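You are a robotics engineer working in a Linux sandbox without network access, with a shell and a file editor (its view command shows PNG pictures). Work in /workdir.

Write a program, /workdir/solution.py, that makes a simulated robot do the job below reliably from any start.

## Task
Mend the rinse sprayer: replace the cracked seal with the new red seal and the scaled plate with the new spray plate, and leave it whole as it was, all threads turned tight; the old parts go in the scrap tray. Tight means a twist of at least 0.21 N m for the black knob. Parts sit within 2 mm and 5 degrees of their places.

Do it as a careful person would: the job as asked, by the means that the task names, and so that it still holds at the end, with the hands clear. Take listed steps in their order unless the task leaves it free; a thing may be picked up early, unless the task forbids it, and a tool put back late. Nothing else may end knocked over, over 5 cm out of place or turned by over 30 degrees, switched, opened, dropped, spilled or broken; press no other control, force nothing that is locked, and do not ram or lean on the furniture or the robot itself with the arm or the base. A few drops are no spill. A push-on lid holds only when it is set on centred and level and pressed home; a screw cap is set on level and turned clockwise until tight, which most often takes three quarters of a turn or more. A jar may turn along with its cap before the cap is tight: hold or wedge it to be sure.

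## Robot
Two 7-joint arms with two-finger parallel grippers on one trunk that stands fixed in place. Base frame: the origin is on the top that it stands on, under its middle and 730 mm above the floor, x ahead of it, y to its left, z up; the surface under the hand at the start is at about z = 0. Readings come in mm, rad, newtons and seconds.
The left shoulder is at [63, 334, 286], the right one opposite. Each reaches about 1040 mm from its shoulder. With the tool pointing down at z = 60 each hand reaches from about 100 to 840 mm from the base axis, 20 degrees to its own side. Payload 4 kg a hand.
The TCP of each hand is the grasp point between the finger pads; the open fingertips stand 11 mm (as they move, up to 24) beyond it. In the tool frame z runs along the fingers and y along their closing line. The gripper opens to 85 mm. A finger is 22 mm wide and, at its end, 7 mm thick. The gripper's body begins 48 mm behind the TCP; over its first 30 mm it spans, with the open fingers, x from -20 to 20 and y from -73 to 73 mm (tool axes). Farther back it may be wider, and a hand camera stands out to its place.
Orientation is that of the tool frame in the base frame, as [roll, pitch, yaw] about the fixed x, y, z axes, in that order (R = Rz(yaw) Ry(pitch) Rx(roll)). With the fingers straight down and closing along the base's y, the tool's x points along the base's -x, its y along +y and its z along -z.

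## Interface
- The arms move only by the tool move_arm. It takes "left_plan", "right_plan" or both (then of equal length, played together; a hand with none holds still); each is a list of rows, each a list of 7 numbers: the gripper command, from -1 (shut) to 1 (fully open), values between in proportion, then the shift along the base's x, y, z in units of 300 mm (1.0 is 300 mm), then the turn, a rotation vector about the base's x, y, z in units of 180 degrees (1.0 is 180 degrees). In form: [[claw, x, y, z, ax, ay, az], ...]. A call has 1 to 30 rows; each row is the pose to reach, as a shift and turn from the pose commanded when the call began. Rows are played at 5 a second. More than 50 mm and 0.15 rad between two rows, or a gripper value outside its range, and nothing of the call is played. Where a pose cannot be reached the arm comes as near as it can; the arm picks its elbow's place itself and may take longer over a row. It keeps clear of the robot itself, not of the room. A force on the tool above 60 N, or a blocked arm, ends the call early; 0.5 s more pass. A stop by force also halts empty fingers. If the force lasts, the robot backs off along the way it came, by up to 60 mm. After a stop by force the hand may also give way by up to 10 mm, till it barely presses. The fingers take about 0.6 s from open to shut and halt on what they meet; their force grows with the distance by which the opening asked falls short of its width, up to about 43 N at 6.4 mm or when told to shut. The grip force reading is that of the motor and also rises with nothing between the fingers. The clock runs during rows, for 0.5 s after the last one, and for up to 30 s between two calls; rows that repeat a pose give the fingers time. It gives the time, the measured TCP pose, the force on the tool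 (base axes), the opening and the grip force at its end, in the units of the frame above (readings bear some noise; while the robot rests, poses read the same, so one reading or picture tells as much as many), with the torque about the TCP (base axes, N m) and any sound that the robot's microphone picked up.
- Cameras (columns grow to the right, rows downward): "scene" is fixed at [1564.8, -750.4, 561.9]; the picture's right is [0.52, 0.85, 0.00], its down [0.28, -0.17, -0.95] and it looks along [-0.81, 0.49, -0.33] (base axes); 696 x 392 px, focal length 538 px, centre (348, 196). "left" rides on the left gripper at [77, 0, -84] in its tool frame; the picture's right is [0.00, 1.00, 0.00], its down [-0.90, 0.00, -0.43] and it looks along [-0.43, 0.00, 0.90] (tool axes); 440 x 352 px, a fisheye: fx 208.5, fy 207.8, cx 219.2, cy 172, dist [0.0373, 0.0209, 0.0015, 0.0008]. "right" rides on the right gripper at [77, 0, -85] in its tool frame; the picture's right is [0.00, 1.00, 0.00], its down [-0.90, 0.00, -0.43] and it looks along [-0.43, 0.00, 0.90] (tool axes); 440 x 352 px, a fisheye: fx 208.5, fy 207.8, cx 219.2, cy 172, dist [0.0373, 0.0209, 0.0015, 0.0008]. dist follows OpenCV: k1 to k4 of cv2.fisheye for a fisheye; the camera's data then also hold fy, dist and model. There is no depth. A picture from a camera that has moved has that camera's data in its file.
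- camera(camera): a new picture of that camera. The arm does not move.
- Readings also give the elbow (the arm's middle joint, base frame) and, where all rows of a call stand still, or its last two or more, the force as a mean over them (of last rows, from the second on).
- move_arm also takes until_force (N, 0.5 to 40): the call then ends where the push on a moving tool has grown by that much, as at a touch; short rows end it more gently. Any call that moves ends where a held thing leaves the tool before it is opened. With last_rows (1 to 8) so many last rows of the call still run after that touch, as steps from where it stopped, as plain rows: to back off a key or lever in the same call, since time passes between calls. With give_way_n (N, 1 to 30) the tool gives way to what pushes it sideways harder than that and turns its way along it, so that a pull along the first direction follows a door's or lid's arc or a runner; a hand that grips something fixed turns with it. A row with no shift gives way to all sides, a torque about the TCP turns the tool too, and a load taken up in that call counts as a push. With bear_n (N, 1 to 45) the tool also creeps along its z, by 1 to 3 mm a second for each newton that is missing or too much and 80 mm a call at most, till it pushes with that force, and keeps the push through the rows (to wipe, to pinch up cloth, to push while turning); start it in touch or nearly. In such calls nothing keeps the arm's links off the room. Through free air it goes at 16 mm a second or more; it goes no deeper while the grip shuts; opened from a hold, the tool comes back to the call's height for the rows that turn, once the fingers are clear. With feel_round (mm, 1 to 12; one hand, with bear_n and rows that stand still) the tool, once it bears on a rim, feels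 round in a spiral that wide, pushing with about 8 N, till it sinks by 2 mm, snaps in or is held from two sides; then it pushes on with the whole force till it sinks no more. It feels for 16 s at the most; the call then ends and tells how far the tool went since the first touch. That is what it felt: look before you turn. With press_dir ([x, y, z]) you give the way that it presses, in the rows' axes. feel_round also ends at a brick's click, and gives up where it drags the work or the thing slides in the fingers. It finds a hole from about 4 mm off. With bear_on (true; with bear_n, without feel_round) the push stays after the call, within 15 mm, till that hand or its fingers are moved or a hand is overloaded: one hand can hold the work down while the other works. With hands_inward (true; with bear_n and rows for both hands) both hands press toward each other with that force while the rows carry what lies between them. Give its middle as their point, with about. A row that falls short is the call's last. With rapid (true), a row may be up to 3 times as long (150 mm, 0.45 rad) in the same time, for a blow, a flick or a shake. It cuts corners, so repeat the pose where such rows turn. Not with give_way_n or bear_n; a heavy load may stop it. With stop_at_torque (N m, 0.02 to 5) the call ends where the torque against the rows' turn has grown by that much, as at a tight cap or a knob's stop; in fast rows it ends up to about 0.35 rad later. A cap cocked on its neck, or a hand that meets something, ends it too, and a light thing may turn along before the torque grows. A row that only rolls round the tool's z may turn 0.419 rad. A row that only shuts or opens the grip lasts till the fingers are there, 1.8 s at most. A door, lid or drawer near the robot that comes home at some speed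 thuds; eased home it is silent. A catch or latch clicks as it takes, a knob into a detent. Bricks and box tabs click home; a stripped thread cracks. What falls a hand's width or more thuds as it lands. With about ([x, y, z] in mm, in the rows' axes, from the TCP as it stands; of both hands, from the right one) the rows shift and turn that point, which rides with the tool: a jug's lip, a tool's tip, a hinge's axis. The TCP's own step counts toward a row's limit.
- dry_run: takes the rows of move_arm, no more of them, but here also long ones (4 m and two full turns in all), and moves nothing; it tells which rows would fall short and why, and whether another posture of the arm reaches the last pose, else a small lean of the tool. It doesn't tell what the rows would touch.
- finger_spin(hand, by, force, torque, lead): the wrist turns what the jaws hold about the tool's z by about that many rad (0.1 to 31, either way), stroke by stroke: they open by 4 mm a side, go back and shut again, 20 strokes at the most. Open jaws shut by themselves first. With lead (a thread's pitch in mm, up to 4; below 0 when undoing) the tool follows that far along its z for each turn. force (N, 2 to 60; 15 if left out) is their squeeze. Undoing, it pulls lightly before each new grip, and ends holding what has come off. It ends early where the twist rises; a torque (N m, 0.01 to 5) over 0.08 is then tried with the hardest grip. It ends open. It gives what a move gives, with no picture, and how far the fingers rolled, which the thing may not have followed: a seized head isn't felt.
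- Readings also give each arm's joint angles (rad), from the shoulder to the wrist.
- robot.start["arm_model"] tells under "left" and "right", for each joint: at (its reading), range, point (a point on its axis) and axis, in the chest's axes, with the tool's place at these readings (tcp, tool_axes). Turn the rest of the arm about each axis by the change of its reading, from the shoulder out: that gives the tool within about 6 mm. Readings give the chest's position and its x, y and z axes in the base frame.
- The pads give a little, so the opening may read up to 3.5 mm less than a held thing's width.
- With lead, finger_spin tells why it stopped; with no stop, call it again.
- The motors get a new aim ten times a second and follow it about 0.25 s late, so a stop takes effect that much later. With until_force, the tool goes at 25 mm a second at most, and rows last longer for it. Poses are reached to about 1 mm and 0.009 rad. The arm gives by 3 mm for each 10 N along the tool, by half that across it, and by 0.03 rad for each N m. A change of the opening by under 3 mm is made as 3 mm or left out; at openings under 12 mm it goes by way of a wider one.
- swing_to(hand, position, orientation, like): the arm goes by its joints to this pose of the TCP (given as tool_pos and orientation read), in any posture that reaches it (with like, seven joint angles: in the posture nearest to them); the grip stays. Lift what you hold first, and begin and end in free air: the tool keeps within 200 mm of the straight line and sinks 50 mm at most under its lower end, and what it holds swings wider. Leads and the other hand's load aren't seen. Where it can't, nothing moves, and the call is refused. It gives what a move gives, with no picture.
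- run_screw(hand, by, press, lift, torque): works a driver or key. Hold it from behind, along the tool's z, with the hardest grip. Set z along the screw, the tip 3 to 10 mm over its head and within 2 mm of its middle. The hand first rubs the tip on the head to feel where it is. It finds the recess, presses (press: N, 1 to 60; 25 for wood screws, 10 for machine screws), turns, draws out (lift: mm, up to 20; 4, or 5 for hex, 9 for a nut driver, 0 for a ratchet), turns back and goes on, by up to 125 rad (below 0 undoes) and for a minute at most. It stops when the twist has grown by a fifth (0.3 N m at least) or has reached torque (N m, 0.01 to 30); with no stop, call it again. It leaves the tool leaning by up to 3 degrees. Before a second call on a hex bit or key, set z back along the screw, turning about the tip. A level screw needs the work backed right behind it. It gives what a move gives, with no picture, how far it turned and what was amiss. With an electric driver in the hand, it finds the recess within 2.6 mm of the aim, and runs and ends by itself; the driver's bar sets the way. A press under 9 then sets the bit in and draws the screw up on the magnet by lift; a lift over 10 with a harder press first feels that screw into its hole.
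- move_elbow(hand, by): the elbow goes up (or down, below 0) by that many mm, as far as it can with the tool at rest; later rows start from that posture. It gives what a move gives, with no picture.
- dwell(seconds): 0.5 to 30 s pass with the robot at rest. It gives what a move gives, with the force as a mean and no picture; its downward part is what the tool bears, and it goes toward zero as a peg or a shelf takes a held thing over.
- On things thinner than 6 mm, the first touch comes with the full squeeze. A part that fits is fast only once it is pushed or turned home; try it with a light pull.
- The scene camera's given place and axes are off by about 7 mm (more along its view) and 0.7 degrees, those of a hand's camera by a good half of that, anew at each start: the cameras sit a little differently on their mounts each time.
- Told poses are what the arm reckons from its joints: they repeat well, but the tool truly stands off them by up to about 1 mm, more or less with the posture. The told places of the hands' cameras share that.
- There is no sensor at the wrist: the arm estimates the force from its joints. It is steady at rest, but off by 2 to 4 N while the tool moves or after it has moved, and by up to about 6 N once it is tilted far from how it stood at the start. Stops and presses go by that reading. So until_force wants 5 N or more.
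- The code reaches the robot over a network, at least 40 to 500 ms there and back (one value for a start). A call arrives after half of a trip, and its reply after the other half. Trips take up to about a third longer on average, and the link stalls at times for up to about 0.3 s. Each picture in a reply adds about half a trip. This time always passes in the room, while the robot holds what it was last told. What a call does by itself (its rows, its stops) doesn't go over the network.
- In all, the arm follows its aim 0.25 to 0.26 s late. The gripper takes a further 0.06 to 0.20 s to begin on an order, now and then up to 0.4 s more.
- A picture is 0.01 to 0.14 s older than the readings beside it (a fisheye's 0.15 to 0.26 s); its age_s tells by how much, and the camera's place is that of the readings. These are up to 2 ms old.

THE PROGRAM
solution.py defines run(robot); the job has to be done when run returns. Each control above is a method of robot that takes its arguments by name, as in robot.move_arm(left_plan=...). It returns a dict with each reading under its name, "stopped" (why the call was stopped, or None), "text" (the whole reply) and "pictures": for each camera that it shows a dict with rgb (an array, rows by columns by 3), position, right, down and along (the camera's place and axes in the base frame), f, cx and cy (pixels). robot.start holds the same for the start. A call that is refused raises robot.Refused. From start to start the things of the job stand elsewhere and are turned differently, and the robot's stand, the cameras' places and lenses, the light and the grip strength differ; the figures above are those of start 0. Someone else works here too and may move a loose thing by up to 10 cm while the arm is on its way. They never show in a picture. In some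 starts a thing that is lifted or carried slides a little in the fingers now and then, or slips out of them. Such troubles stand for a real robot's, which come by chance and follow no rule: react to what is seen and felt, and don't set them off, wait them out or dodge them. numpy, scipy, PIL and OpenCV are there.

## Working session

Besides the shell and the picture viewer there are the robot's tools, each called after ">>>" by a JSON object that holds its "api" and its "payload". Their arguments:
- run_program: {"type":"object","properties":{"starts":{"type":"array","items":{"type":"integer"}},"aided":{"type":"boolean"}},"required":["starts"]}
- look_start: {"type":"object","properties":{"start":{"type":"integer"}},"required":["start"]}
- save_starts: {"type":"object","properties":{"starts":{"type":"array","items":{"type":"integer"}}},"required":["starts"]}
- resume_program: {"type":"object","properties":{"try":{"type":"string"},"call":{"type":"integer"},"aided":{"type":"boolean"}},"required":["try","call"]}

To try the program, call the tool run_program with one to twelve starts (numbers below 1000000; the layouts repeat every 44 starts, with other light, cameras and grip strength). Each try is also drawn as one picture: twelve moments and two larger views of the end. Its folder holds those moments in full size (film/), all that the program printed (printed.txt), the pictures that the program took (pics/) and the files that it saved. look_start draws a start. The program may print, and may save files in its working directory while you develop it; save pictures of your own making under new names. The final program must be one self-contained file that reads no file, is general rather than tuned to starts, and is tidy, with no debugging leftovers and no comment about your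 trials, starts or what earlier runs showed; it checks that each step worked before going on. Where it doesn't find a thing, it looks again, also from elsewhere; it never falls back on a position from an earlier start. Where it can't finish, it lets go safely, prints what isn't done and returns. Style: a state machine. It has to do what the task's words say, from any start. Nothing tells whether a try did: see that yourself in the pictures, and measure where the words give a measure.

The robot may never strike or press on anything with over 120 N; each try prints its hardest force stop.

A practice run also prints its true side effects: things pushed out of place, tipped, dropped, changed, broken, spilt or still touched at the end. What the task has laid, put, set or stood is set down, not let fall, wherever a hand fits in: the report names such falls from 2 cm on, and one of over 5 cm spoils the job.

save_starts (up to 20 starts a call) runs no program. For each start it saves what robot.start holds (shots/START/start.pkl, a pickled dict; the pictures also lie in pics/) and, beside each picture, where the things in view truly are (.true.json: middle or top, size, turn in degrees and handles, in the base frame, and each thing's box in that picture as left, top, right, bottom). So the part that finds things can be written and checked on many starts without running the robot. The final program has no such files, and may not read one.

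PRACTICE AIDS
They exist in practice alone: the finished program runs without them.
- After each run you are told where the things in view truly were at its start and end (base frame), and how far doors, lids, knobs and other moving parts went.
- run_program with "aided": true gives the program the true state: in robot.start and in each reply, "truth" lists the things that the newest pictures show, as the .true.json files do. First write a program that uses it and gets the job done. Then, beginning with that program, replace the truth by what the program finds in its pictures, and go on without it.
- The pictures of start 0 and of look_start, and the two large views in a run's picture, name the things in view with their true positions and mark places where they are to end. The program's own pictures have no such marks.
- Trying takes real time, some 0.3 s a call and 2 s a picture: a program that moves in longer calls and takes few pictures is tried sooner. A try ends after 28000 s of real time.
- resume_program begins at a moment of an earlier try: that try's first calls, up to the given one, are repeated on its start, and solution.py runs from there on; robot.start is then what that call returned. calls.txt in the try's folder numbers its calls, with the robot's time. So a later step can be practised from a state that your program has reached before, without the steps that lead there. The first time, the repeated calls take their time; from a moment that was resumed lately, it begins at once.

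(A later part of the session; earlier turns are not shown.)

```bash
cd /workdir; cat mk.sh; wc -l src/*.py spy.py; cat src/p1_head.py src/p2_view.py
```

```text
#!/bin/bash
cd /workdir; cat src/p[1-5]*.py > clean.py; if [ "$1" = final ]; then cp clean.py solution.py; else cat clean.py $@ spy.py > solution.py; fi
python3 -c "import ast;ast.parse(open('solution.py').read())"; python3 -m pyflakes clean.py 2>/dev/null; wc -l clean.py; awk 'length>120{print "long",FNR}' clean.py
  138 src/p1_head.py
  262 src/p2_view.py
  140 src/p3_bench.py
  302 src/p4_arm.py
  459 src/p5_job.py
   37 spy.py
 1338 total
"""Mends the rinse sprayer.

The knob is unscrewed, the guard ring, the scaled plate and the cracked seal are lifted off the stud,
the old parts are set in the scrap tray, and the new seal, the new plate, the ring and the knob go on
again. Everything is found in pictures just before it is touched, and every step is checked by
picture, grip or touch. Lengths are in mm and angles in rad, in the base frame.
"""
from collections import namedtuple
from dataclasses import dataclass, replace
from enum import Enum

import cv2
import numpy as np
from scipy.ndimage import black_tophat
from scipy.optimize import least_squares
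from scipy.spatial.transform import Rotation

UP = np.array([0.0, 0.0, 1.0])
QUARTER = np.pi / 2


class Trouble(Exception):
    """A step did not work."""


def unit(angle):
    return np.stack([np.cos(angle), np.sin(angle)], -1)


def bearing(vector):
    return np.arctan2(vector[..., 1], vector[..., 0])


def wrap(angle, period=2 * np.pi):
    return (angle + period / 2) % period - period / 2


def norm(vector):
    return np.linalg.norm(vector, axis=-1)


def at_height(xy, z):
    xy = np.asarray(xy, float)
    return np.concatenate([xy, np.broadcast_to(z, xy.shape[:-1])[..., None]], -1)


def grid(centre, half, step):
    """A square of places round a centre; x runs along the columns."""
    span = step * np.arange(-np.ceil(half / step), np.ceil(half / step) + 1)
    return np.stack(np.meshgrid(centre[0] + span, centre[1] + span), -1)


@dataclass
class Box:
    """A rectangle that lies level."""
    centre: np.ndarray
    yaw: float
    size: tuple

    @property
    def axes(self):
        return unit(np.array([self.yaw, self.yaw + QUARTER]))

    def local(self, xy):
        return (xy - self.centre) @ self.axes.T

    def world(self, xy):
        return self.centre + np.asarray(xy) @ self.axes

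    def outside(self, xy):
        """Distance from the outline, negative within it."""
        over = np.abs(self.local(xy)) - np.array(self.size) / 2
        return norm(np.maximum(over, 0)) + np.minimum(over.max(-1), 0)


# ---------------------------------------------------------------- the things

BOARD_SIZE, BOARD_TOP, BOARD_RGB = (920, 350), 8, (185, 160, 75)
TRAY_SIZE, TRAY_FLOOR, TRAY_RIM = (170, 130), 12, 33
FOOT_SIZE, FOOT_TOP = (150, 120), 22
STUD_TOP = 161
PITCH = 1.25        # of the knob's thread
THREAD = 7.5        # how far the knob travels on it
TIGHT = 0.35        # N m; well over the 0.21 asked, as the arm only estimates the twist
ANY = (-9, 9)       # a colour range


@dataclass(frozen=True)
class Grip:
    """How the fingers take a part."""
    tips: float       # height of the fingertips over its underside
    opening: float    # of the fingers as they come
    squeeze: float    # the opening asked to hold it
    release: float    # the opening that lets it go
    width: tuple      # range of the opening read while it is held
    aside: float = 0  # of its middle from the TCP, along the closing line


@dataclass(frozen=True)
class Part:
    """A round part."""
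    name: str
    radius: float
    height: float
    seat: float      # height of its underside on the sprayer
    face: tuple      # radii between which its colour shows from above
    colour: tuple    # ranges of red over green, green over blue and brightness
    grip: Grip
    hub: float = 0   # height that a finger meets at its axis, where only that tells its two sides apart
    neck: float = 0  # height of a narrower foot

    @property
    def middle(self):
        """The height of the middle of its widest stretch."""
        return (self.neck + self.height) / 2

    def looks(self, colour):
        low, high = np.transpose(self.colour)
        return np.all((low < colour) & (colour < high), -1)


PLATE_GRIP = Grip(tips=2, opening=64, squeeze=0, release=58, width=(48, 55))
RING_ACROSS = Grip(tips=2, opening=72, squeeze=44, release=66, width=(43, 62))  # for any way that the ring lies

KNOB = Part("black knob", 13.3, 25, 140, (0.5, 3), ((-0.08, 0.08), (-0.17, 0.15), (-1, 0.8)),
            Grip(tips=10.5, opening=44, squeeze=0, release=44, width=(24, 31)), neck=10)
RING = Part("blue guard ring", 29.3, 12, 135, (24.5, 28), ((-1, -0.02), (-1, -0.13), (-1, 0.95)),
            Grip(tips=5.5, opening=17, squeeze=0, release=17, width=(5, 12), aside=24.6), hub=5)
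OLD_PLATE = Part("scaled plate", 26, 12, 123, (19, 24), ((-1, 0.08), (0.015, 0.18), (0.6, 9)), PLATE_GRIP)
OLD_SEAL = Part("cracked seal", 26, 10, 113, (19, 24), ((0.055, 0.2), (-1, 0.15), (-1, 0.62)),
                Grip(tips=1.5, opening=64, squeeze=30, release=58, width=(31.2, 55)))
NEW_SEAL = Part("red seal", 26, 10, 113, (19, 24), ((0.2, 1), ANY, ANY),
                Grip(tips=1.5, opening=64, squeeze=44, release=58, width=(42, 55)))
NEW_PLATE = Part("spray plate", 26, 12, 123, (19, 24), ((-0.07, 0.055), (-1, 0.035), ANY), PLATE_GRIP, hub=12)

# How a loose part lies: the tilt of its axis, and the direction that its top leans to unless it lies flat.
Lie = namedtuple("Lie", "tilt towards")
UPRIGHT, UPSIDE_DOWN = Lie(0.0, None), Lie(np.pi, None)


# ---------------------------------------------------------------- seeing

class View:
    """A picture, its colour maps and its camera; mount is the correction of the camera's told pose."""

    def __init__(self, picture, mount=np.zeros(6)):
        self.picture = picture
        self.fisheye = picture.get("model") == "fisheye"
        left, _, right = np.linalg.svd([picture["right"], picture["down"], picture["along"]])
        self.told_axes = left @ right
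        self.remount(mount)

        self.rgb = cv2.GaussianBlur(picture["rgb"].astype(np.float32), (0, 0), 0.6)
        r, g, b = cv2.split(self.rgb)
        self.tone = np.log(self.rgb + 20)
        self.yellow = (np.minimum(r, g) - b) / (np.maximum(r, g) + 8)
        self.blue = (b - r) / (np.maximum(b, r) + 12)

        self.free = np.ones_like(r)  # of the fingers and the lens's dark rim
        if self.fisheye:
            rows, columns = np.indices(r.shape)
            off_centre = np.abs(columns - picture["cx"])
            self.free[rows > np.interp(off_centre, [90, 200], [192, 250])] = 0
            self.free[np.hypot(off_centre, rows - picture["cy"]) > 232] = 0
        self.board = np.clip(16 * (self.yellow - 0.31), -1, 1) * self.free  # 1 on it, -1 off it, 0 unseen
        lit = self.rgb[self.board > 0.8]
        self.gain = BOARD_RGB / np.median(lit, 0) if len(lit) > 500 else np.ones(3)

    def remount(self, mount):
        self.place = self.picture["position"] + mount[:3] @ self.told_axes
        self.axes = Rotation.from_rotvec(mount[3:]).as_matrix() @ self.told_axes

    def _bend(self, angle):
        k1, k2, k3, k4 = self.picture["dist"]
        square = angle ** 2
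        return angle * (1 + square * (k1 + square * (k2 + square * (k3 + square * k4))))

    def pixels(self, points):
        lens = self.picture
        seen = (points - self.place) @ self.axes.T
        if self.fisheye:
            off_axis = norm(seen[..., :2]) + 1e-9
            scale = self._bend(np.arctan2(off_axis, seen[..., 2])) / off_axis
        else:
            scale = 1 / np.maximum(seen[..., 2], 1e-3)
        focal = [lens["f"], lens.get("fy", lens["f"])]
        return seen[..., :2] * scale[..., None] * focal + [lens["cx"], lens["cy"]]

    def on_level(self, pixels, z):
        """Where the rays of a hand camera's pixels meet the height z."""
        lens = self.picture
        flat = (pixels - [lens["cx"], lens["cy"]]) / [lens["f"], lens["fy"]]
        bent = norm(flat) + 1e-9
        table = np.linspace(0, 1.4, 300)
        angle = np.interp(bent, self._bend(table), table)
        rays = at_height(flat * (np.sin(angle) / bent)[..., None], np.cos(angle)) @ self.axes
        return self.place[:2] + rays[..., :2] * ((z - self.place[2]) / rays[..., 2])[..., None]

    def sight_line(self, xy, z, other_z):
        """Where the line of sight to a place at the height z passes another height."""
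        return xy + (self.place[:2] - xy) * (other_z - z) / (self.place[2] - z)

    def sample(self, image, places, z):
        """Values of an image at a two-dimensional array of places; zero outside the picture."""
        pixels = np.clip(self.pixels(at_height(places, z)), -1e4, 1e4).astype(np.float32)
        return cv2.remap(image, pixels[..., 0], pixels[..., 1], cv2.INTER_LINEAR)

    def colour(self, rgb):
        """Red over green, green over blue and brightness, with the light judged by the board."""
        r, g, b = np.moveaxis(rgb * self.gain, -1, 0)
        return np.stack([(r - g) / (r + g + 20), (g - b) / (g + b + 20), g / BOARD_RGB[1]], -1)

    def shows(self, part, centre):
        """Whether a part's colour is seen where its face would be."""
        places = centre[:2] + np.linspace(*part.face, 4)[:, None, None] * unit(np.linspace(-np.pi, np.pi, 36))
        return part.looks(self.colour(np.median(self.sample(self.rgb, places, centre[2] + part.height), (0, 1))))

    def blobs(self, part, z):
        """The patches that have a part's colour and about its size: their places at the height z, and outlines."""
        mask = cv2.medianBlur((part.looks(self.colour(self.rgb)) * self.free).astype(np.uint8), 3)
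        for outline in cv2.findContours(mask, cv2.RETR_LIST, cv2.CHAIN_APPROX_NONE)[0]:
            xy, radius = cv2.minEnclosingCircle(self.on_level(outline[:, 0], z).astype(np.float32))
            if cv2.contourArea(outline, oriented=True) < -60 and 0.75 < radius / part.radius < 1.3 + 6 / part.radius:
                yield np.array(xy), outline[:, 0]

    def edges(self, image, points, normals, reach):
        """Along each normal, the offset of the steepest fall of the image, and that fall."""
        offsets = np.linspace(-reach - 1.5, reach + 1.5, 49)
        profile = self.sample(image, points[:, None, :2] + offsets[:, None] * normals[:, None], points[:, 2:])
        span = max(1, round(1.2 / (offsets[1] - offsets[0])))
        fall = profile[:, :-2 * span] - profile[:, 2 * span:]
        fall = norm(fall) if fall.ndim == 3 else fall
        offsets = offsets[span:-span]
        peak = offsets[fall.argmax(1)]
        crest = np.maximum(fall - 0.6 * fall.max(1, keepdims=True), 0) + 1e-9
        crest *= np.abs(offsets - peak[:, None]) < 2
        return crest @ offsets / crest.sum(1), fall.max(1)


def correlate(values, stencil):
    return cv2.filter2D(values.astype(np.float32), -1, stencil.astype(np.float32), borderType=cv2.BORDER_CONSTANT)


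def contrast(values, inner, outer):
    """At each place, how much higher the values are under one stencil than under another."""
    return correlate(values, inner / inner.sum() - outer / outer.sum())


def best_box(places, values, size, allowed):
    """The rectangle of a given size in which values of 1 stand out most from values of -1, and how clearly."""
    stencil = grid((0, 0), np.hypot(*size) / 2 + 25, places[0, 1, 0] - places[0, 0, 0])
    best, best_score = None, 0
    for yaw in np.radians(np.arange(0, 180, 3)):
        gap = Box(np.zeros(2), yaw, size).outside(stencil)
        score = contrast(values, (gap < 0) & (gap > -30), (gap > 0) & (gap < 25)) / 2 * allowed
        if score.max() > best_score:
            best, best_score = Box(places.reshape(-1, 2)[score.argmax()], yaw, size), score.max()
    return best, best_score


def circles(view, places, z, radius, seen=True):
    """At each place, the share of a circle round it that edges in the picture follow, at the places seen."""
    down, right = np.gradient(cv2.GaussianBlur(view.sample(view.tone, places, z), (0, 0), 0.7), axis=(0, 1))
    slope = right + 1j * down
    direction = (slope ** 2).sum(-1) / ((np.abs(slope) ** 2).sum(-1) + 0.04 ** 2)
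    direction *= seen
    stencil = grid((0, 0), radius + 4, places[0, 1, 0] - places[0, 0, 0])
    weights = np.exp(-((norm(stencil) - radius) / 2) ** 2)
    wanted = weights / weights.sum() * np.exp(2j * bearing(stencil))
    return correlate(direction.real, wanted.real) + correlate(direction.imag, wanted.imag)


@dataclass
class Outline:
    """A shape fitted to edges: its pose, the share of edges that agree, and their pixels."""
    centre: np.ndarray
    yaw: float
    growth: float
    support: float
    pixels: np.ndarray
    heights: np.ndarray


def fit_outline(view, image, shape, centre, yaw, reach):
    """Moves a shape onto the edges of an image. shape(centre, yaw) gives its points and their normals."""
    pose = np.array([*centre, yaw, 0.0])
    for span in (reach, max(reach / 2, 2.5), 2.5, 2):
        points, normals = shape(pose[:2], pose[2])
        points[:, :2] += pose[3] * normals
        offsets, falls = view.edges(image, points, normals, span)
        lever = points[:, :2] - pose[:2]
        turn = lever[:, 0] * normals[:, 1] - lever[:, 1] * normals[:, 0]
        slopes = np.column_stack([normals, turn, np.ones(len(points))])
        usable = falls > 0.06
        step = np.zeros(4)
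        for scale in np.geomspace(span, 0.5, 8):
            weights = usable / (1 + ((offsets - slopes @ step) / scale) ** 2) ** 2
            normal_matrix = slopes.T @ (slopes * weights[:, None]) + np.diag([0.05, 0.05, 1, 0.5])
            step = np.linalg.solve(normal_matrix, slopes.T @ (weights * offsets) - [0, 0, 0, 0.5 * pose[3]])
        pose += step
    pixel = norm(view.place - points.mean(0)) / view.picture["f"]
    agree = usable & (np.abs(offsets - slopes @ step) < max(0.5, 0.7 * pixel))
    found = points + at_height(offsets[:, None] * normals, 0)
    return Outline(pose[:2], pose[2], pose[3], agree.mean(), view.pixels(found[agree]), points[agree, 2])


def fit_part(view, part, centre, reach=4):
    """The silhouette of a part that lies level; centre is the middle of its underside."""
    def shape(middle, _):
        normals = unit(np.linspace(0, 2 * np.pi, 90, endpoint=False))
        rim = middle + part.radius * normals
        wall_hidden = np.sum((view.place[:2] - rim) * normals, 1) < 0
        return at_height(rim, centre[2] + part.height * wall_hidden), normals
    return fit_outline(view, view.blue if part is RING else view.tone, shape, centre[:2], 0, reach)


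def fit_box(view, image, box, z, corner, reach):
    """The sides of a level rectangle, without its corners."""
    def shape(centre, yaw):
        moved, points, normals = Box(centre, yaw, box.size), [], []
        for across in (0, 1):
            for side in (-1, 1):
                line = np.full((24, 2), side * box.size[across] / 2)
                line[:, 1 - across] = np.linspace(-1, 1, 24) * (box.size[1 - across] / 2 - corner)
                points.append(moved.world(line))
                normals.append(np.tile(side * moved.axes[across], (24, 1)))
        return at_height(np.vstack(points), z), np.vstack(normals)
    return fit_outline(view, image, shape, box.centre, box.yaw, reach)


def spoke_yaw(view, centre):
    """The direction of the guard ring's spokes, up to quarter turns: four narrow streaks with little red."""
    angles = np.radians(np.arange(360))
    places = centre[:2] + np.arange(13, 21)[:, None, None] * unit(angles)
    streaks = black_tophat(view.sample(view.rgb[..., 0], places, centre[2] + 3.2), (1, 31), mode="wrap")
    folded, angles = streaks.mean(0).reshape(4, 90).mean(0), angles[:90]
    peak = angles[((np.abs(wrap(angles[:, None] - angles, QUARTER)) < 0.12) @ folded).argmax()]
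    offsets = wrap(angles - peak, QUARTER)
    weights = np.maximum(folded - (folded.max() + folded.min()) / 2, 0) * (np.abs(offsets) < 0.3)
    return peak + weights @ offsets / (weights.sum() + 1e-9)


def fit_lie(views, part, near, level):
    """The middle of a part that lies anyhow near a place, and its Lie, from its outlines in two views or more."""
    ways = unit(np.linspace(0, 2 * np.pi, 24, endpoint=False))
    rims = np.vstack([at_height(radius * ways, z - part.middle) for radius, z in
                      ((part.radius, part.height), (part.radius, part.neck), (part.radius - 0.6 * part.neck, 0))])
    extents = []
    for view in views:
        gap, outline = min(((norm(xy - near[:2]), outline) for xy, outline in view.blobs(part, near[2])),
                           key=lambda blob: blob[0], default=(np.inf, None))
        if gap < 45:
            extents.append((view, (outline @ ways.T).max(0)))
    if len(extents) < 2:
        return None, None

    def errors(x):
        points = x[:3] + Rotation.from_euler("yz", x[3:5]).apply(rims)
        misses = [(view.pixels(points) @ ways.T).max(0) - x[5] - extent for view, extent in extents]
        return np.concatenate(misses + [[points[:, 2].min() - level, 2 * (x[5] - 0.8)]])

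    fits = [least_squares(errors, [*near, tilt, towards, 0.8], loss="soft_l1", f_scale=0.5, max_nfev=25,
                          x_scale=[1, 1, 1, 0.05, 0.05, 1])
            for tilt in ((0.2, 1.1, 1.7, 2.9) if part.neck else (0.4, 1.1)) for towards in range(6)]
    fit = min(fits, key=lambda fit: fit.cost)
    if np.percentile(np.abs(fit.fun), 75) > 1.2:
        return None, None
    axis = Rotation.from_euler("yz", fit.x[3:5]).apply(UP)
    if axis[2] < 0 and not part.neck:
        axis = -axis
    if abs(axis[2]) > (0.92 if part.neck else 0.98):
        return fit.x[:3], UPRIGHT if axis[2] > 0 else UPSIDE_DOWN
    return fit.x[:3], Lie(np.arccos(axis[2]), bearing(axis))


def find_mount(views, foot):
    """The mount that makes views of the whole sprayer agree, and how well they then do, in pixels."""
    guess = np.array([0, 0, 0, 0, 0, 0, *foot.centre, foot.yaw, 0, 0], float)
    for reach in (14, 4):
        seen = []
        for view in views:
            view.remount(guess[:6])
            seen.append((view, fit_part(view, RING, at_height(guess[6:8], RING.seat), reach),
                         fit_box(view, -view.yellow, Box(guess[6:8], guess[8], FOOT_SIZE), FOOT_TOP, 6, reach)))

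        def errors(x):
            parts = [x[:3] / 8, x[3:6] / 0.016]
            for view, ring, base in seen:
                view.remount(x[:6])
                per_mm = view.picture["f"] / (view.place[2] - np.array([RING.seat + RING.height, FOOT_TOP]))
                off_ring = norm(view.on_level(ring.pixels, ring.heights) - x[6:8]) - RING.radius
                off_base = Box(x[6:8], x[8], FOOT_SIZE).outside(view.on_level(base.pixels, base.heights))
                parts += [off_ring * per_mm[0] - x[9], off_base * per_mm[1] - x[10]]
            return np.concatenate(parts)

        fit = least_squares(errors, guess, loss="soft_l1", f_scale=0.4,
                            x_scale=[1, 1, 1, 0.01, 0.01, 0.01, 1, 1, 0.01, 1, 1])
        guess = fit.x
    support = min(min(ring.support, base.support) for _, ring, base in seen)
    return guess[:6], float(np.std(fit.fun)) if support > 0.3 else np.inf
```

```bash
cd /workdir; cat src/p3_bench.py
```

```text
class Bench:
    """What is known of the work place."""

    def __init__(self):
        self.board = self.tray = self.foot = None
        self.leaflet_side = 0
        self.lying = {}  # loose part: the middle of its underside

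    def seat(self, part):
        return at_height(self.foot.centre, part.seat)

    def others(self, part):
        return [(other, centre) for other, centre in self.lying.items() if other is not part]

    def level(self, part, xy):
        """The height of what bears a part at a place."""
        for other, centre in self.others(part):
            if norm(xy - centre[:2]) < other.radius + 3:
                return centre[2] + other.height
        if self.foot.outside(xy) < 12:
            return FOOT_TOP
        if self.tray.outside(xy) < 0:
            return TRAY_FLOOR
        return BOARD_TOP if self.board.outside(xy) < 12 else 0

    def in_tray(self, part):
        return part in self.lying and self.tray.outside(self.lying[part][:2]) < 4 - part.radius

    def past_edge(self, xy):
        """How far a place lies beyond the board on the leaflet's side."""
        return self.leaflet_side * self.board.local(xy)[..., 1] - BOARD_SIZE[1] / 2

    def room(self, points, floor, without):
        """Distance of points from all that stands higher than a floor, but for one part."""
        xy, z = points[..., :2], points[..., 2]
        solids = [(norm(xy - self.foot.centre) - 6, STUD_TOP + 5),
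                  (norm(xy - self.foot.centre) - 29, RING.seat),
                  (Box(self.foot.centre, self.foot.yaw, (110, 20)).outside(xy), 105),
                  (self.foot.outside(xy), FOOT_TOP),
                  (np.abs(self.tray.outside(xy) + 2) - 2, TRAY_RIM),
                  (0.9 * (18 + z / 2 - self.past_edge(xy)), 265)]
        solids += [(norm(xy - centre[:2]) - part.radius, centre[2] + part.height)
                   for part, centre in self.others(without)]
        return np.min([np.maximum(beside, z - top) for beside, top in solids if top > floor + 1], 0)

    def patches(self, part):
        """Free places on the board for a part, and their costs: least near the sprayer and out of the hand's way."""
        places = self.board.world(grid((0, 0), 420, 24).reshape(-1, 2))
        room = self.room(at_height(places, BOARD_TOP), BOARD_TOP, part) - part.radius
        margin = -self.board.outside(places) - part.radius
        ways = np.array([self.tray.centre] + [centre[:2] for _, centre in self.others(part)]) - self.foot.centre
        off_ways = np.abs(wrap(bearing(places - self.foot.centre)[:, None] - bearing(ways))).min(1)
        costs = (0.04 * norm(places - self.foot.centre) + 0.25 * np.maximum(65 - room, 0)
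                 + 0.2 * np.maximum(60 - margin, 0) + 12 * np.maximum(0.55 - off_ways, 0))
        free = (room > 20) & (margin > 20) & (self.tray.outside(places) > 0)
        return places[free], costs[free]

    def find_board(self, views):
        places = grid((500, 0), 720, 8)
        seen = np.array([view.sample(view.board, places, BOARD_TOP) for view in views])
        board, score = best_box(places, np.where(seen.max(0) > 0, 1, seen.min(0)), BOARD_SIZE, 1)
        self.board = board if score > 0.35 else None
        return self.board is not None

    def fit_board(self, view):
        """Refines the board from an overview. The leaflet stands on its bright side; the other is the table's edge."""
        edge = fit_box(view, view.board, self.board, BOARD_TOP, 15, 35)
        if edge.support > 0.3:
            self.board = Box(edge.centre, edge.yaw, BOARD_SIZE)
        strip = np.stack(np.meshgrid(np.arange(-400, 401, 10), BOARD_SIZE[1] / 2 + np.arange(40, 101, 10)), -1)
        light = {}
        for side in (-1, 1):
            places = self.board.world(side * strip)
            free = view.sample(view.free, places, 0)
            light[side] = (view.sample(view.rgb[..., 2], places, 0) * free).sum() / (free.sum() + 1)
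        self.leaflet_side = max(light, key=light.get)

    def find_sprayer(self, view):
        """Finds the whole sprayer by its guard ring."""
        places, z = grid(self.board.centre, 480, 3), RING.seat + RING.height
        radii = norm(grid((0, 0), 45, 3))
        blue = np.clip(view.sample(view.blue * view.free, places, z), 0, 0.4)
        score = contrast(blue, np.abs(radii - 26) < 3, np.abs(radii - 38) < 5) * (self.board.outside(places) < -30)
        return score.max() > 0.1 and self.find_foot(view, places.reshape(-1, 2)[score.argmax()], 25)

    def find_box(self, view, size, z, corner, near, radius, other):
        """A rectangle of the given size that hides the board within a radius of a place, and is not the other."""
        places = grid(near, radius + 130, 5)
        covered = -view.sample(view.board, places, z) * (self.board.outside(places) < 0)
        allowed = (norm(places - near) < radius) & (self.board.outside(places) < -30)
        if other:
            allowed &= other.outside(places) > 40
        box, score = best_box(places, covered, size, allowed)
        if score < 0.5:
            return None
        edge = fit_box(view, -view.yellow, box, z, corner, 9)
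        return Box(edge.centre, edge.yaw, size) if edge.support > 0.45 and abs(edge.growth) < 3.5 else None

    def find_foot(self, view, near, radius):
        foot = self.find_box(view, FOOT_SIZE, FOOT_TOP, 6, near, radius, self.tray)
        self.foot = foot or self.foot
        return foot is not None

    def find_tray(self, view, near, radius):
        tray = self.find_box(view, TRAY_SIZE, TRAY_RIM, 16, near, radius, self.foot)
        self.tray = tray or self.tray
        return tray is not None

    def may_lie(self, view, part, xy, z):
        """Whether a circle seen at a place can be this part, and not the sprayer, the leaflet or another part."""
        sight = view.sight_line(xy, z, np.arange(FOOT_TOP, STUD_TOP + 5, 12.0)[:, None])
        return (norm(sight - self.foot.centre).min() > 28
                and np.all(np.abs(self.board.local(xy)) < np.array(BOARD_SIZE) / 2 + (120, 25))
                and all(norm(xy - centre[:2]) > 6 for _, centre in self.others(part)))

    def find_part(self, view, part, near, radius):
        """Finds a part that lies flat, or nearly so, within a radius of a place."""
        places, z = grid(near, radius + 40, 2), BOARD_TOP + part.height
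        seen = cv2.erode(view.sample(view.free, places, z), np.ones((5, 5))) > 0.99
        score = circles(view, places, z, part.radius, seen) * (norm(places - near) < radius)
        while score.max() > 0.6:
            xy = places.reshape(-1, 2)[score.argmax()]
            score[norm(places - xy) < 15] = 0
            level = self.level(part, xy)
            centre = at_height(view.sight_line(xy, z, level + part.height), level)
            if self.may_lie(view, part, xy, z) and view.shows(part, centre):
                self.lying[part] = at_height(fit_part(view, part, centre).centre, level)
                return True
        return False

    def find_fallen(self, view, part):
        """Finds a part by its colour, however it lies, on the bench or hanging on the stud."""
        low, high = BOARD_TOP + 15, RING.seat + 10
        found = [at_height(xy, low) for xy, _ in view.blobs(part, low) if self.may_lie(view, part, xy, low)]
        found += [at_height(xy, high) for xy, _ in view.blobs(part, high) if norm(xy - self.foot.centre) < 40]
        if found:
            self.lying[part] = min(found, key=lambda middle: norm(middle - view.place)) - part.middle * UP
        return bool(found)
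```

```bash
cd /workdir; cat src/p4_arm.py
```

```text
# ---------------------------------------------------------------- moving

SAFE = 205                          # height of the TCP at which a held part clears the sprayer
CAMERA = np.array([77.0, 0, -84])   # in the tool frame
WRIST = 309.5                       # behind the TCP
MOST_TURN = 2.2                     # of the heading, from the arm's own direction
STEEP = 0.7                         # a lean or tilt beyond this is only for righting a part
LEANS = (0, 0.17, 0.3, 0.42, 0.55, 0.68, -0.17, -0.35, -0.5, -0.62)


@dataclass
class Pose:
    """A pose of the TCP, or an array of them. The camera side faces the heading, and the fingers lean towards it."""
    place: np.ndarray
    heading: float
    lean: float = 0.0

    @property
    def axes(self):
        ahead = at_height(unit(self.heading), 0)
        cos, sin = np.cos(self.lean)[..., None], np.sin(self.lean)[..., None]
        x, z = cos * ahead + sin * UP, sin * ahead - cos * UP
        return np.stack([x, np.cross(z, x), z], -2)

    @property
    def rotation(self):
        return Rotation.from_matrix(self.axes.T)

    @property
    def wrist(self):
        return self.place - WRIST * self.axes[..., 2, :]

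    def raised(self, by):
        return replace(self, place=self.place + by * UP)

    def towards(self, other, share):
        return Pose(*(mine + share * (theirs - mine) for mine, theirs in
                      ((self.place, other.place), (self.heading, other.heading), (self.lean, other.lean))))


def fingertips(opening):
    """How far the fingertips stand beyond the TCP."""
    return np.interp(opening, [0, 28, 50, 58, 85], [24, 23.5, 21, 19.3, 10.8])


@dataclass
class Hold:
    """A part in the fingers. They take it at the lean taken_at, and it is level at the lean level_at."""
    part: Part
    grip: Grip
    taken_at: float = 0.0
    level_at: float = 0.0

    @property
    def offset(self):
        """The part's middle in the tool frame."""
        cos, sin = np.cos(self.taken_at), np.sin(self.taken_at)
        ahead, up = 11 * sin, self.grip.tips + 11 * abs(sin) - self.part.middle
        return np.array([-ahead * cos - up * sin, self.grip.aside,
                         up * cos - ahead * sin + fingertips(self.grip.width[0])])

    def pose(self, centre, heading, lean=0.0, tilt=0.0):
        """The pose that has the part rest on centre with a tilt."""
        height = self.part.middle * abs(np.cos(tilt)) + self.part.radius * abs(np.sin(tilt))
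        pose = Pose(centre + height * UP, heading, lean + np.zeros_like(heading))
        return Pose(pose.place - self.offset @ pose.axes, heading, pose.lean)


def hand_spheres(grip, opening):
    """Middles (tool frame) and radii of spheres that cover the hand at an opening; the fingertips' come first."""
    half, tip = opening / 2, fingertips(grip.width[0])
    pairs = [(7, half + 3.5, tip - 4, 4), (-7, half + 3.5, tip - 4, 4), (7, half + 4, tip - 16, 4.5),
             (-7, half + 4, tip - 16, 4.5), (0, half + 7, -15, 13), (0, min(half + 25, 56), -38, 16), (0, 53, -65, 23)]
    spheres = [(x, side * y, z, radius) for x, y, z, radius in pairs for side in (-1, 1)]
    spheres += [(0, 0, -65, 23), (40, 0, -95, 25), (*CAMERA, 28), (0, 0, -120, 44)]
    spheres += [(0, 0, z, 48) for z in (-165, -210, -260, -WRIST)]
    return np.array(spheres)[:, :3], np.array(spheres)[:, 3]


class Arm:
    """One arm with its gripper and camera."""

    def __init__(self, robot, side):
        self.robot, self.side = robot, side
        self.sign = 1 if side == "left" else -1
        self.shoulder = np.array([60.0, 330 * self.sign, 286])
        self.mount = np.zeros(6)
        self.opening = 85
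        self.hold = None
        self.parked = False
        self.note(robot.start)

    def read(self, name):
        return self.reply[f"{self.side}_{name}"]

    def azimuth(self, xy):
        return bearing(xy[..., :2] - self.shoulder[:2])

    def distance(self, xy):
        return norm(xy[..., :2] - self.shoulder[:2])

    def note(self, reply, goal=None):
        """Takes in a reply and tells whether the goal was reached. Rows count from aim, the commanded pose."""
        self.reply = reply
        place, rotation = np.array(self.read("tool_pos"), float), Rotation.from_euler("xyz", self.read("orientation"))
        x, y, _ = rotation.as_matrix().T
        about = self.azimuth(place) - self.sign * self.read("joint angles")[6]
        self.pose = Pose(place, about + wrap(np.arctan2(y[0], -y[1]) - about), np.arcsin(x[2]))
        played = goal is not None and not reply["stopped"] and not any("out of reach" in key for key in reply)
        self.aim, self.aim_rotation = (goal, goal.rotation) if played else (self.pose, rotation)
        return played and norm(goal.place - place) < 4

    def play(self, poses, **options):
        """Plays poses as rows; tells whether the last was reached."""
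        rows = [[self.opening / 42.5 - 1, *(pose.place - self.aim.place) / 300,
                 *(pose.rotation * self.aim_rotation.inv()).as_rotvec() / np.pi] for pose in poses]
        reply = self.robot.move_arm(**{f"{self.side}_plan": np.array(rows).tolist()}, **options)
        return self.note(reply, poses[-1])

    def holds(self):
        """Whether the fingers still have their part. A grip that feels faint is read twice."""
        if self.read("gripper_force") < 1:
            self.play([self.aim])
        narrowest, widest = self.hold.grip.width
        return self.read("gripper_force") > 0.8 and narrowest <= self.read("grip_width") <= widest

    def check_hold(self):
        if self.hold and not self.holds():
            raise Trouble(f"the {self.hold.part.name} is not in the fingers")

    def move(self, goal):
        """Goes along a straight line through free air, easing in and out."""
        self.parked = False
        for _ in range(6):
            start, pace = self.aim, 20 if self.hold else 30
            turn = np.hypot(goal.heading - start.heading, goal.lean - start.lean)
            rows = max(norm(goal.place - start.place) / pace, turn / 0.09, 2)
            share = 1 / np.ceil(rows / 28)
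            steps = np.linspace(0, 1, int(np.ceil(rows * share)) + 1)[1:]
            poses = [start.towards(goal, share * step ** 2 * (3 - 2 * step)) for step in steps]
            reached = self.play(poses + poses[-1:])
            if reached and share == 1:
                return
            if not reached:
                self.check_hold()
                if self.reply["stopped"] and "left the tool" not in self.reply["stopped"]:
                    raise Trouble(f"the {self.side} arm was stopped: {self.reply['stopped']}")
        raise Trouble(f"the {self.side} arm falls short of its goal")

    def feel(self, goal, force, pace):
        """Creeps towards a goal by pace mm a row; tells whether it met that much force on the way."""
        for _ in range(8):
            start = self.aim
            rows = max(int(np.ceil(norm(goal.place - start.place) / pace)), 1)
            poses = [start.towards(goal, row / rows) for row in range(1, min(rows, 30) + 1)]
            reached = self.play(poses, until_force=force)
            if reached and rows <= 30:
                return False
            if "left the tool" in (self.reply["stopped"] or ""):
                self.check_hold()
            elif not reached:
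                break
        if norm(self.aim.place - self.pose.place) > 2:
            self.play([replace(self.aim, place=self.pose.place)])
        return True

    def feel_round(self, force, width):
        """Bears on a rim and feels round for the way in."""
        still = [[self.opening / 42.5 - 1, 0, 0, 0, 0, 0, 0]] * 3
        self.note(self.robot.move_arm(**{f"{self.side}_plan": still}, bear_n=force, feel_round=width))

    def spin(self, by, **options):
        """Turns the knob stroke by stroke; returns how far down its thread that takes it."""
        reply = self.robot.finger_spin(hand=self.side, by=by, force=40, lead=float(np.sign(by) * PITCH), **options)
        self.note(reply)
        self.opening = KNOB.grip.squeeze if self.read("grip_width") < KNOB.grip.width[1] else KNOB.grip.release
        return reply["fingers rolled"] * PITCH / (2 * np.pi)

    def set_fingers(self, opening):
        self.opening = opening
        self.play([self.aim] * 2)

    def close_on(self, hold):
        self.set_fingers(hold.grip.squeeze)
        if not hold.grip.width[0] <= self.read("grip_width") <= hold.grip.width[1]:
            self.set_fingers(hold.grip.release)
            raise Trouble(f"the fingers did not close on the {hold.part.name}")
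        self.hold = hold

    def let_go(self):
        release, self.hold = self.hold.grip.release, None
        self.set_fingers(release)

    def look(self):
        return View(self.robot.camera(camera=self.side)["pictures"][self.side], self.mount)

    def within_reach(self, pose):
        """The pose, shifted along the arm's direction as far as the arm needs."""
        span = pose.wrist - self.shoulder
        length = np.clip(norm(span[:2]), 200, np.sqrt(700 ** 2 - span[2] ** 2))
        return replace(pose, place=pose.place + at_height(span[:2] * (length / norm(span[:2]) - 1), 0))

    def rise(self, z=SAFE):
        if self.aim.place[2] < SAFE - 70:
            self.move(self.aim.raised(35))
        if self.aim.place[2] < z - 12:
            self.move(self.within_reach(self.aim.raised(z - self.aim.place[2])))

    def go_over(self, pose):
        """Goes to a pose, or to the safe height above it, over everything on the bench."""
        self.rise()
        above = pose.raised(max(0, SAFE - pose.place[2]))
        if abs(pose.lean) > STEEP:
            self.move(self.within_reach(replace(above, lean=0.0)))
        self.move(self.within_reach(above))

    def look_down(self, xy, z=SAFE, turn=0.0, behind=0):
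        """Takes a picture from straight above a place, or as near to that as the arm comes."""
        pose = Pose(at_height(xy, z), self.azimuth(xy) + turn, np.clip((self.distance(xy) - 740) / 250, 0, 0.4))
        self.go_over(replace(pose, place=pose.place - at_height(((CAMERA + (behind, 0, 0)) @ pose.axes)[:2], 0)))
        return self.look()

    def park_pose(self):
        place = np.array([300.0, 430 * self.sign, 400])
        return Pose(place, self.azimuth(place))

    def park(self):
        if not self.parked:
            self.rise(340)
            self.move(self.park_pose())
            self.parked = True

    def unfold(self):
        """Parks the arm with its elbow up, whatever its posture was."""
        self.rise(400)
        pose = self.park_pose()
        try:
            self.note(self.robot.swing_to(hand=self.side, position=pose.place.tolist(),
                                          orientation=pose.rotation.as_euler("xyz").tolist(),
                                          like=[0, 0.3, 0, 1.4, 0, 1.4, 0]))
            self.parked = True
        except self.robot.Refused:
            self.park()


def strain(bench, arm, part, poses, spheres, floor):
    """What it costs an array of poses in room, reach, lean and turn; infinite where they can't be had."""
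    middles, radii = spheres
    points = poses.place[..., None, :] + middles @ poses.axes
    room = (bench.room(points, floor, part) - radii).min(-1)
    room = np.minimum(room, 2 * (points[..., 2] - radii - floor)[..., 8:].min(-1))
    span, turn = norm(poses.wrist - arm.shoulder), np.abs(poses.heading - arm.azimuth(poses.place))
    cost = (8 * np.maximum(6 - room, 0) + 0.6 * np.maximum(20 - room, 0)
            + 0.8 * np.maximum(span - 685, 0) + 0.8 * np.maximum(310 - span, 0)
            + 12 * (poses.lean != 0) + 25 * np.abs(poses.lean) + 2 * turn)
    return np.where((room < 0.5) | (span > 715) | (span < 270) | (turn > MOST_TURN + 0.1), np.inf, cost)


def cheapest(options, part):
    cost, *option = min(options, key=lambda option: option[0])
    if cost == np.inf:
        raise Trouble(f"the hand has no room or reach for the {part.name}")
    return option


def plan_taking(bench, arm, part, grip, lie, spokes=None):
    """The best hold on a lying part, and the pose to take it. A tilted part is taken by its level diameter."""
    centre = bench.lying[part]
    headings = arm.azimuth(centre) + np.linspace(-MOST_TURN, MOST_TURN, 29)
    tilts = np.full_like(headings, lie.tilt)
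    if lie.towards is not None:
        headings += wrap(lie.towards - headings, np.pi)
        tilts *= np.cos(headings - lie.towards)
    elif spokes is not None:
        headings += wrap(spokes + QUARTER / 2 - headings, QUARTER)
    floor = max(centre[2], bench.level(part, centre[:2]))
    options = []
    for lean in LEANS:
        hold = Hold(part, grip, lean)
        poses = hold.pose(centre, headings, lean)
        hard_to_right = np.maximum(np.abs(lean + tilts - 0.25) - 0.8, 0)
        costs = strain(bench, arm, part, poses, hand_spheres(grip, grip.opening), floor) + 90 * hard_to_right
        best = costs.argmin()
        options.append((costs[best], replace(hold, level_at=lean + tilts[best]), hold.pose(centre, headings[best], lean)))
    return cheapest(options, part)


def plan_resting(bench, arm, centres, costs):
    """The pose that rests the held part, as level as may be, on the best of some places, and that place."""
    hold = arm.hold
    headings = arm.azimuth(centres)[:, None] + np.linspace(-MOST_TURN, MOST_TURN, 29)
    options = []
    for lean in LEANS + tuple(np.clip(hold.level_at, -0.62, [0.85, 1.03, 1.2, 1.4])):
        tilt = hold.level_at - lean
        poses = hold.pose(centres[:, None], headings, lean, tilt)
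        total = strain(bench, arm, hold.part, poses, hand_spheres(hold.grip, hold.grip.release), centres[0, 2])
        total += costs[:, None] + (200 if abs(hold.level_at) > STEEP else 60) * abs(tilt)
        place, way = np.unravel_index(total.argmin(), total.shape)
        options.append((total[place, way], hold.pose(centres[place], headings[place, way], lean, tilt), centres[place]))
    return cheapest(options, hold.part)
```

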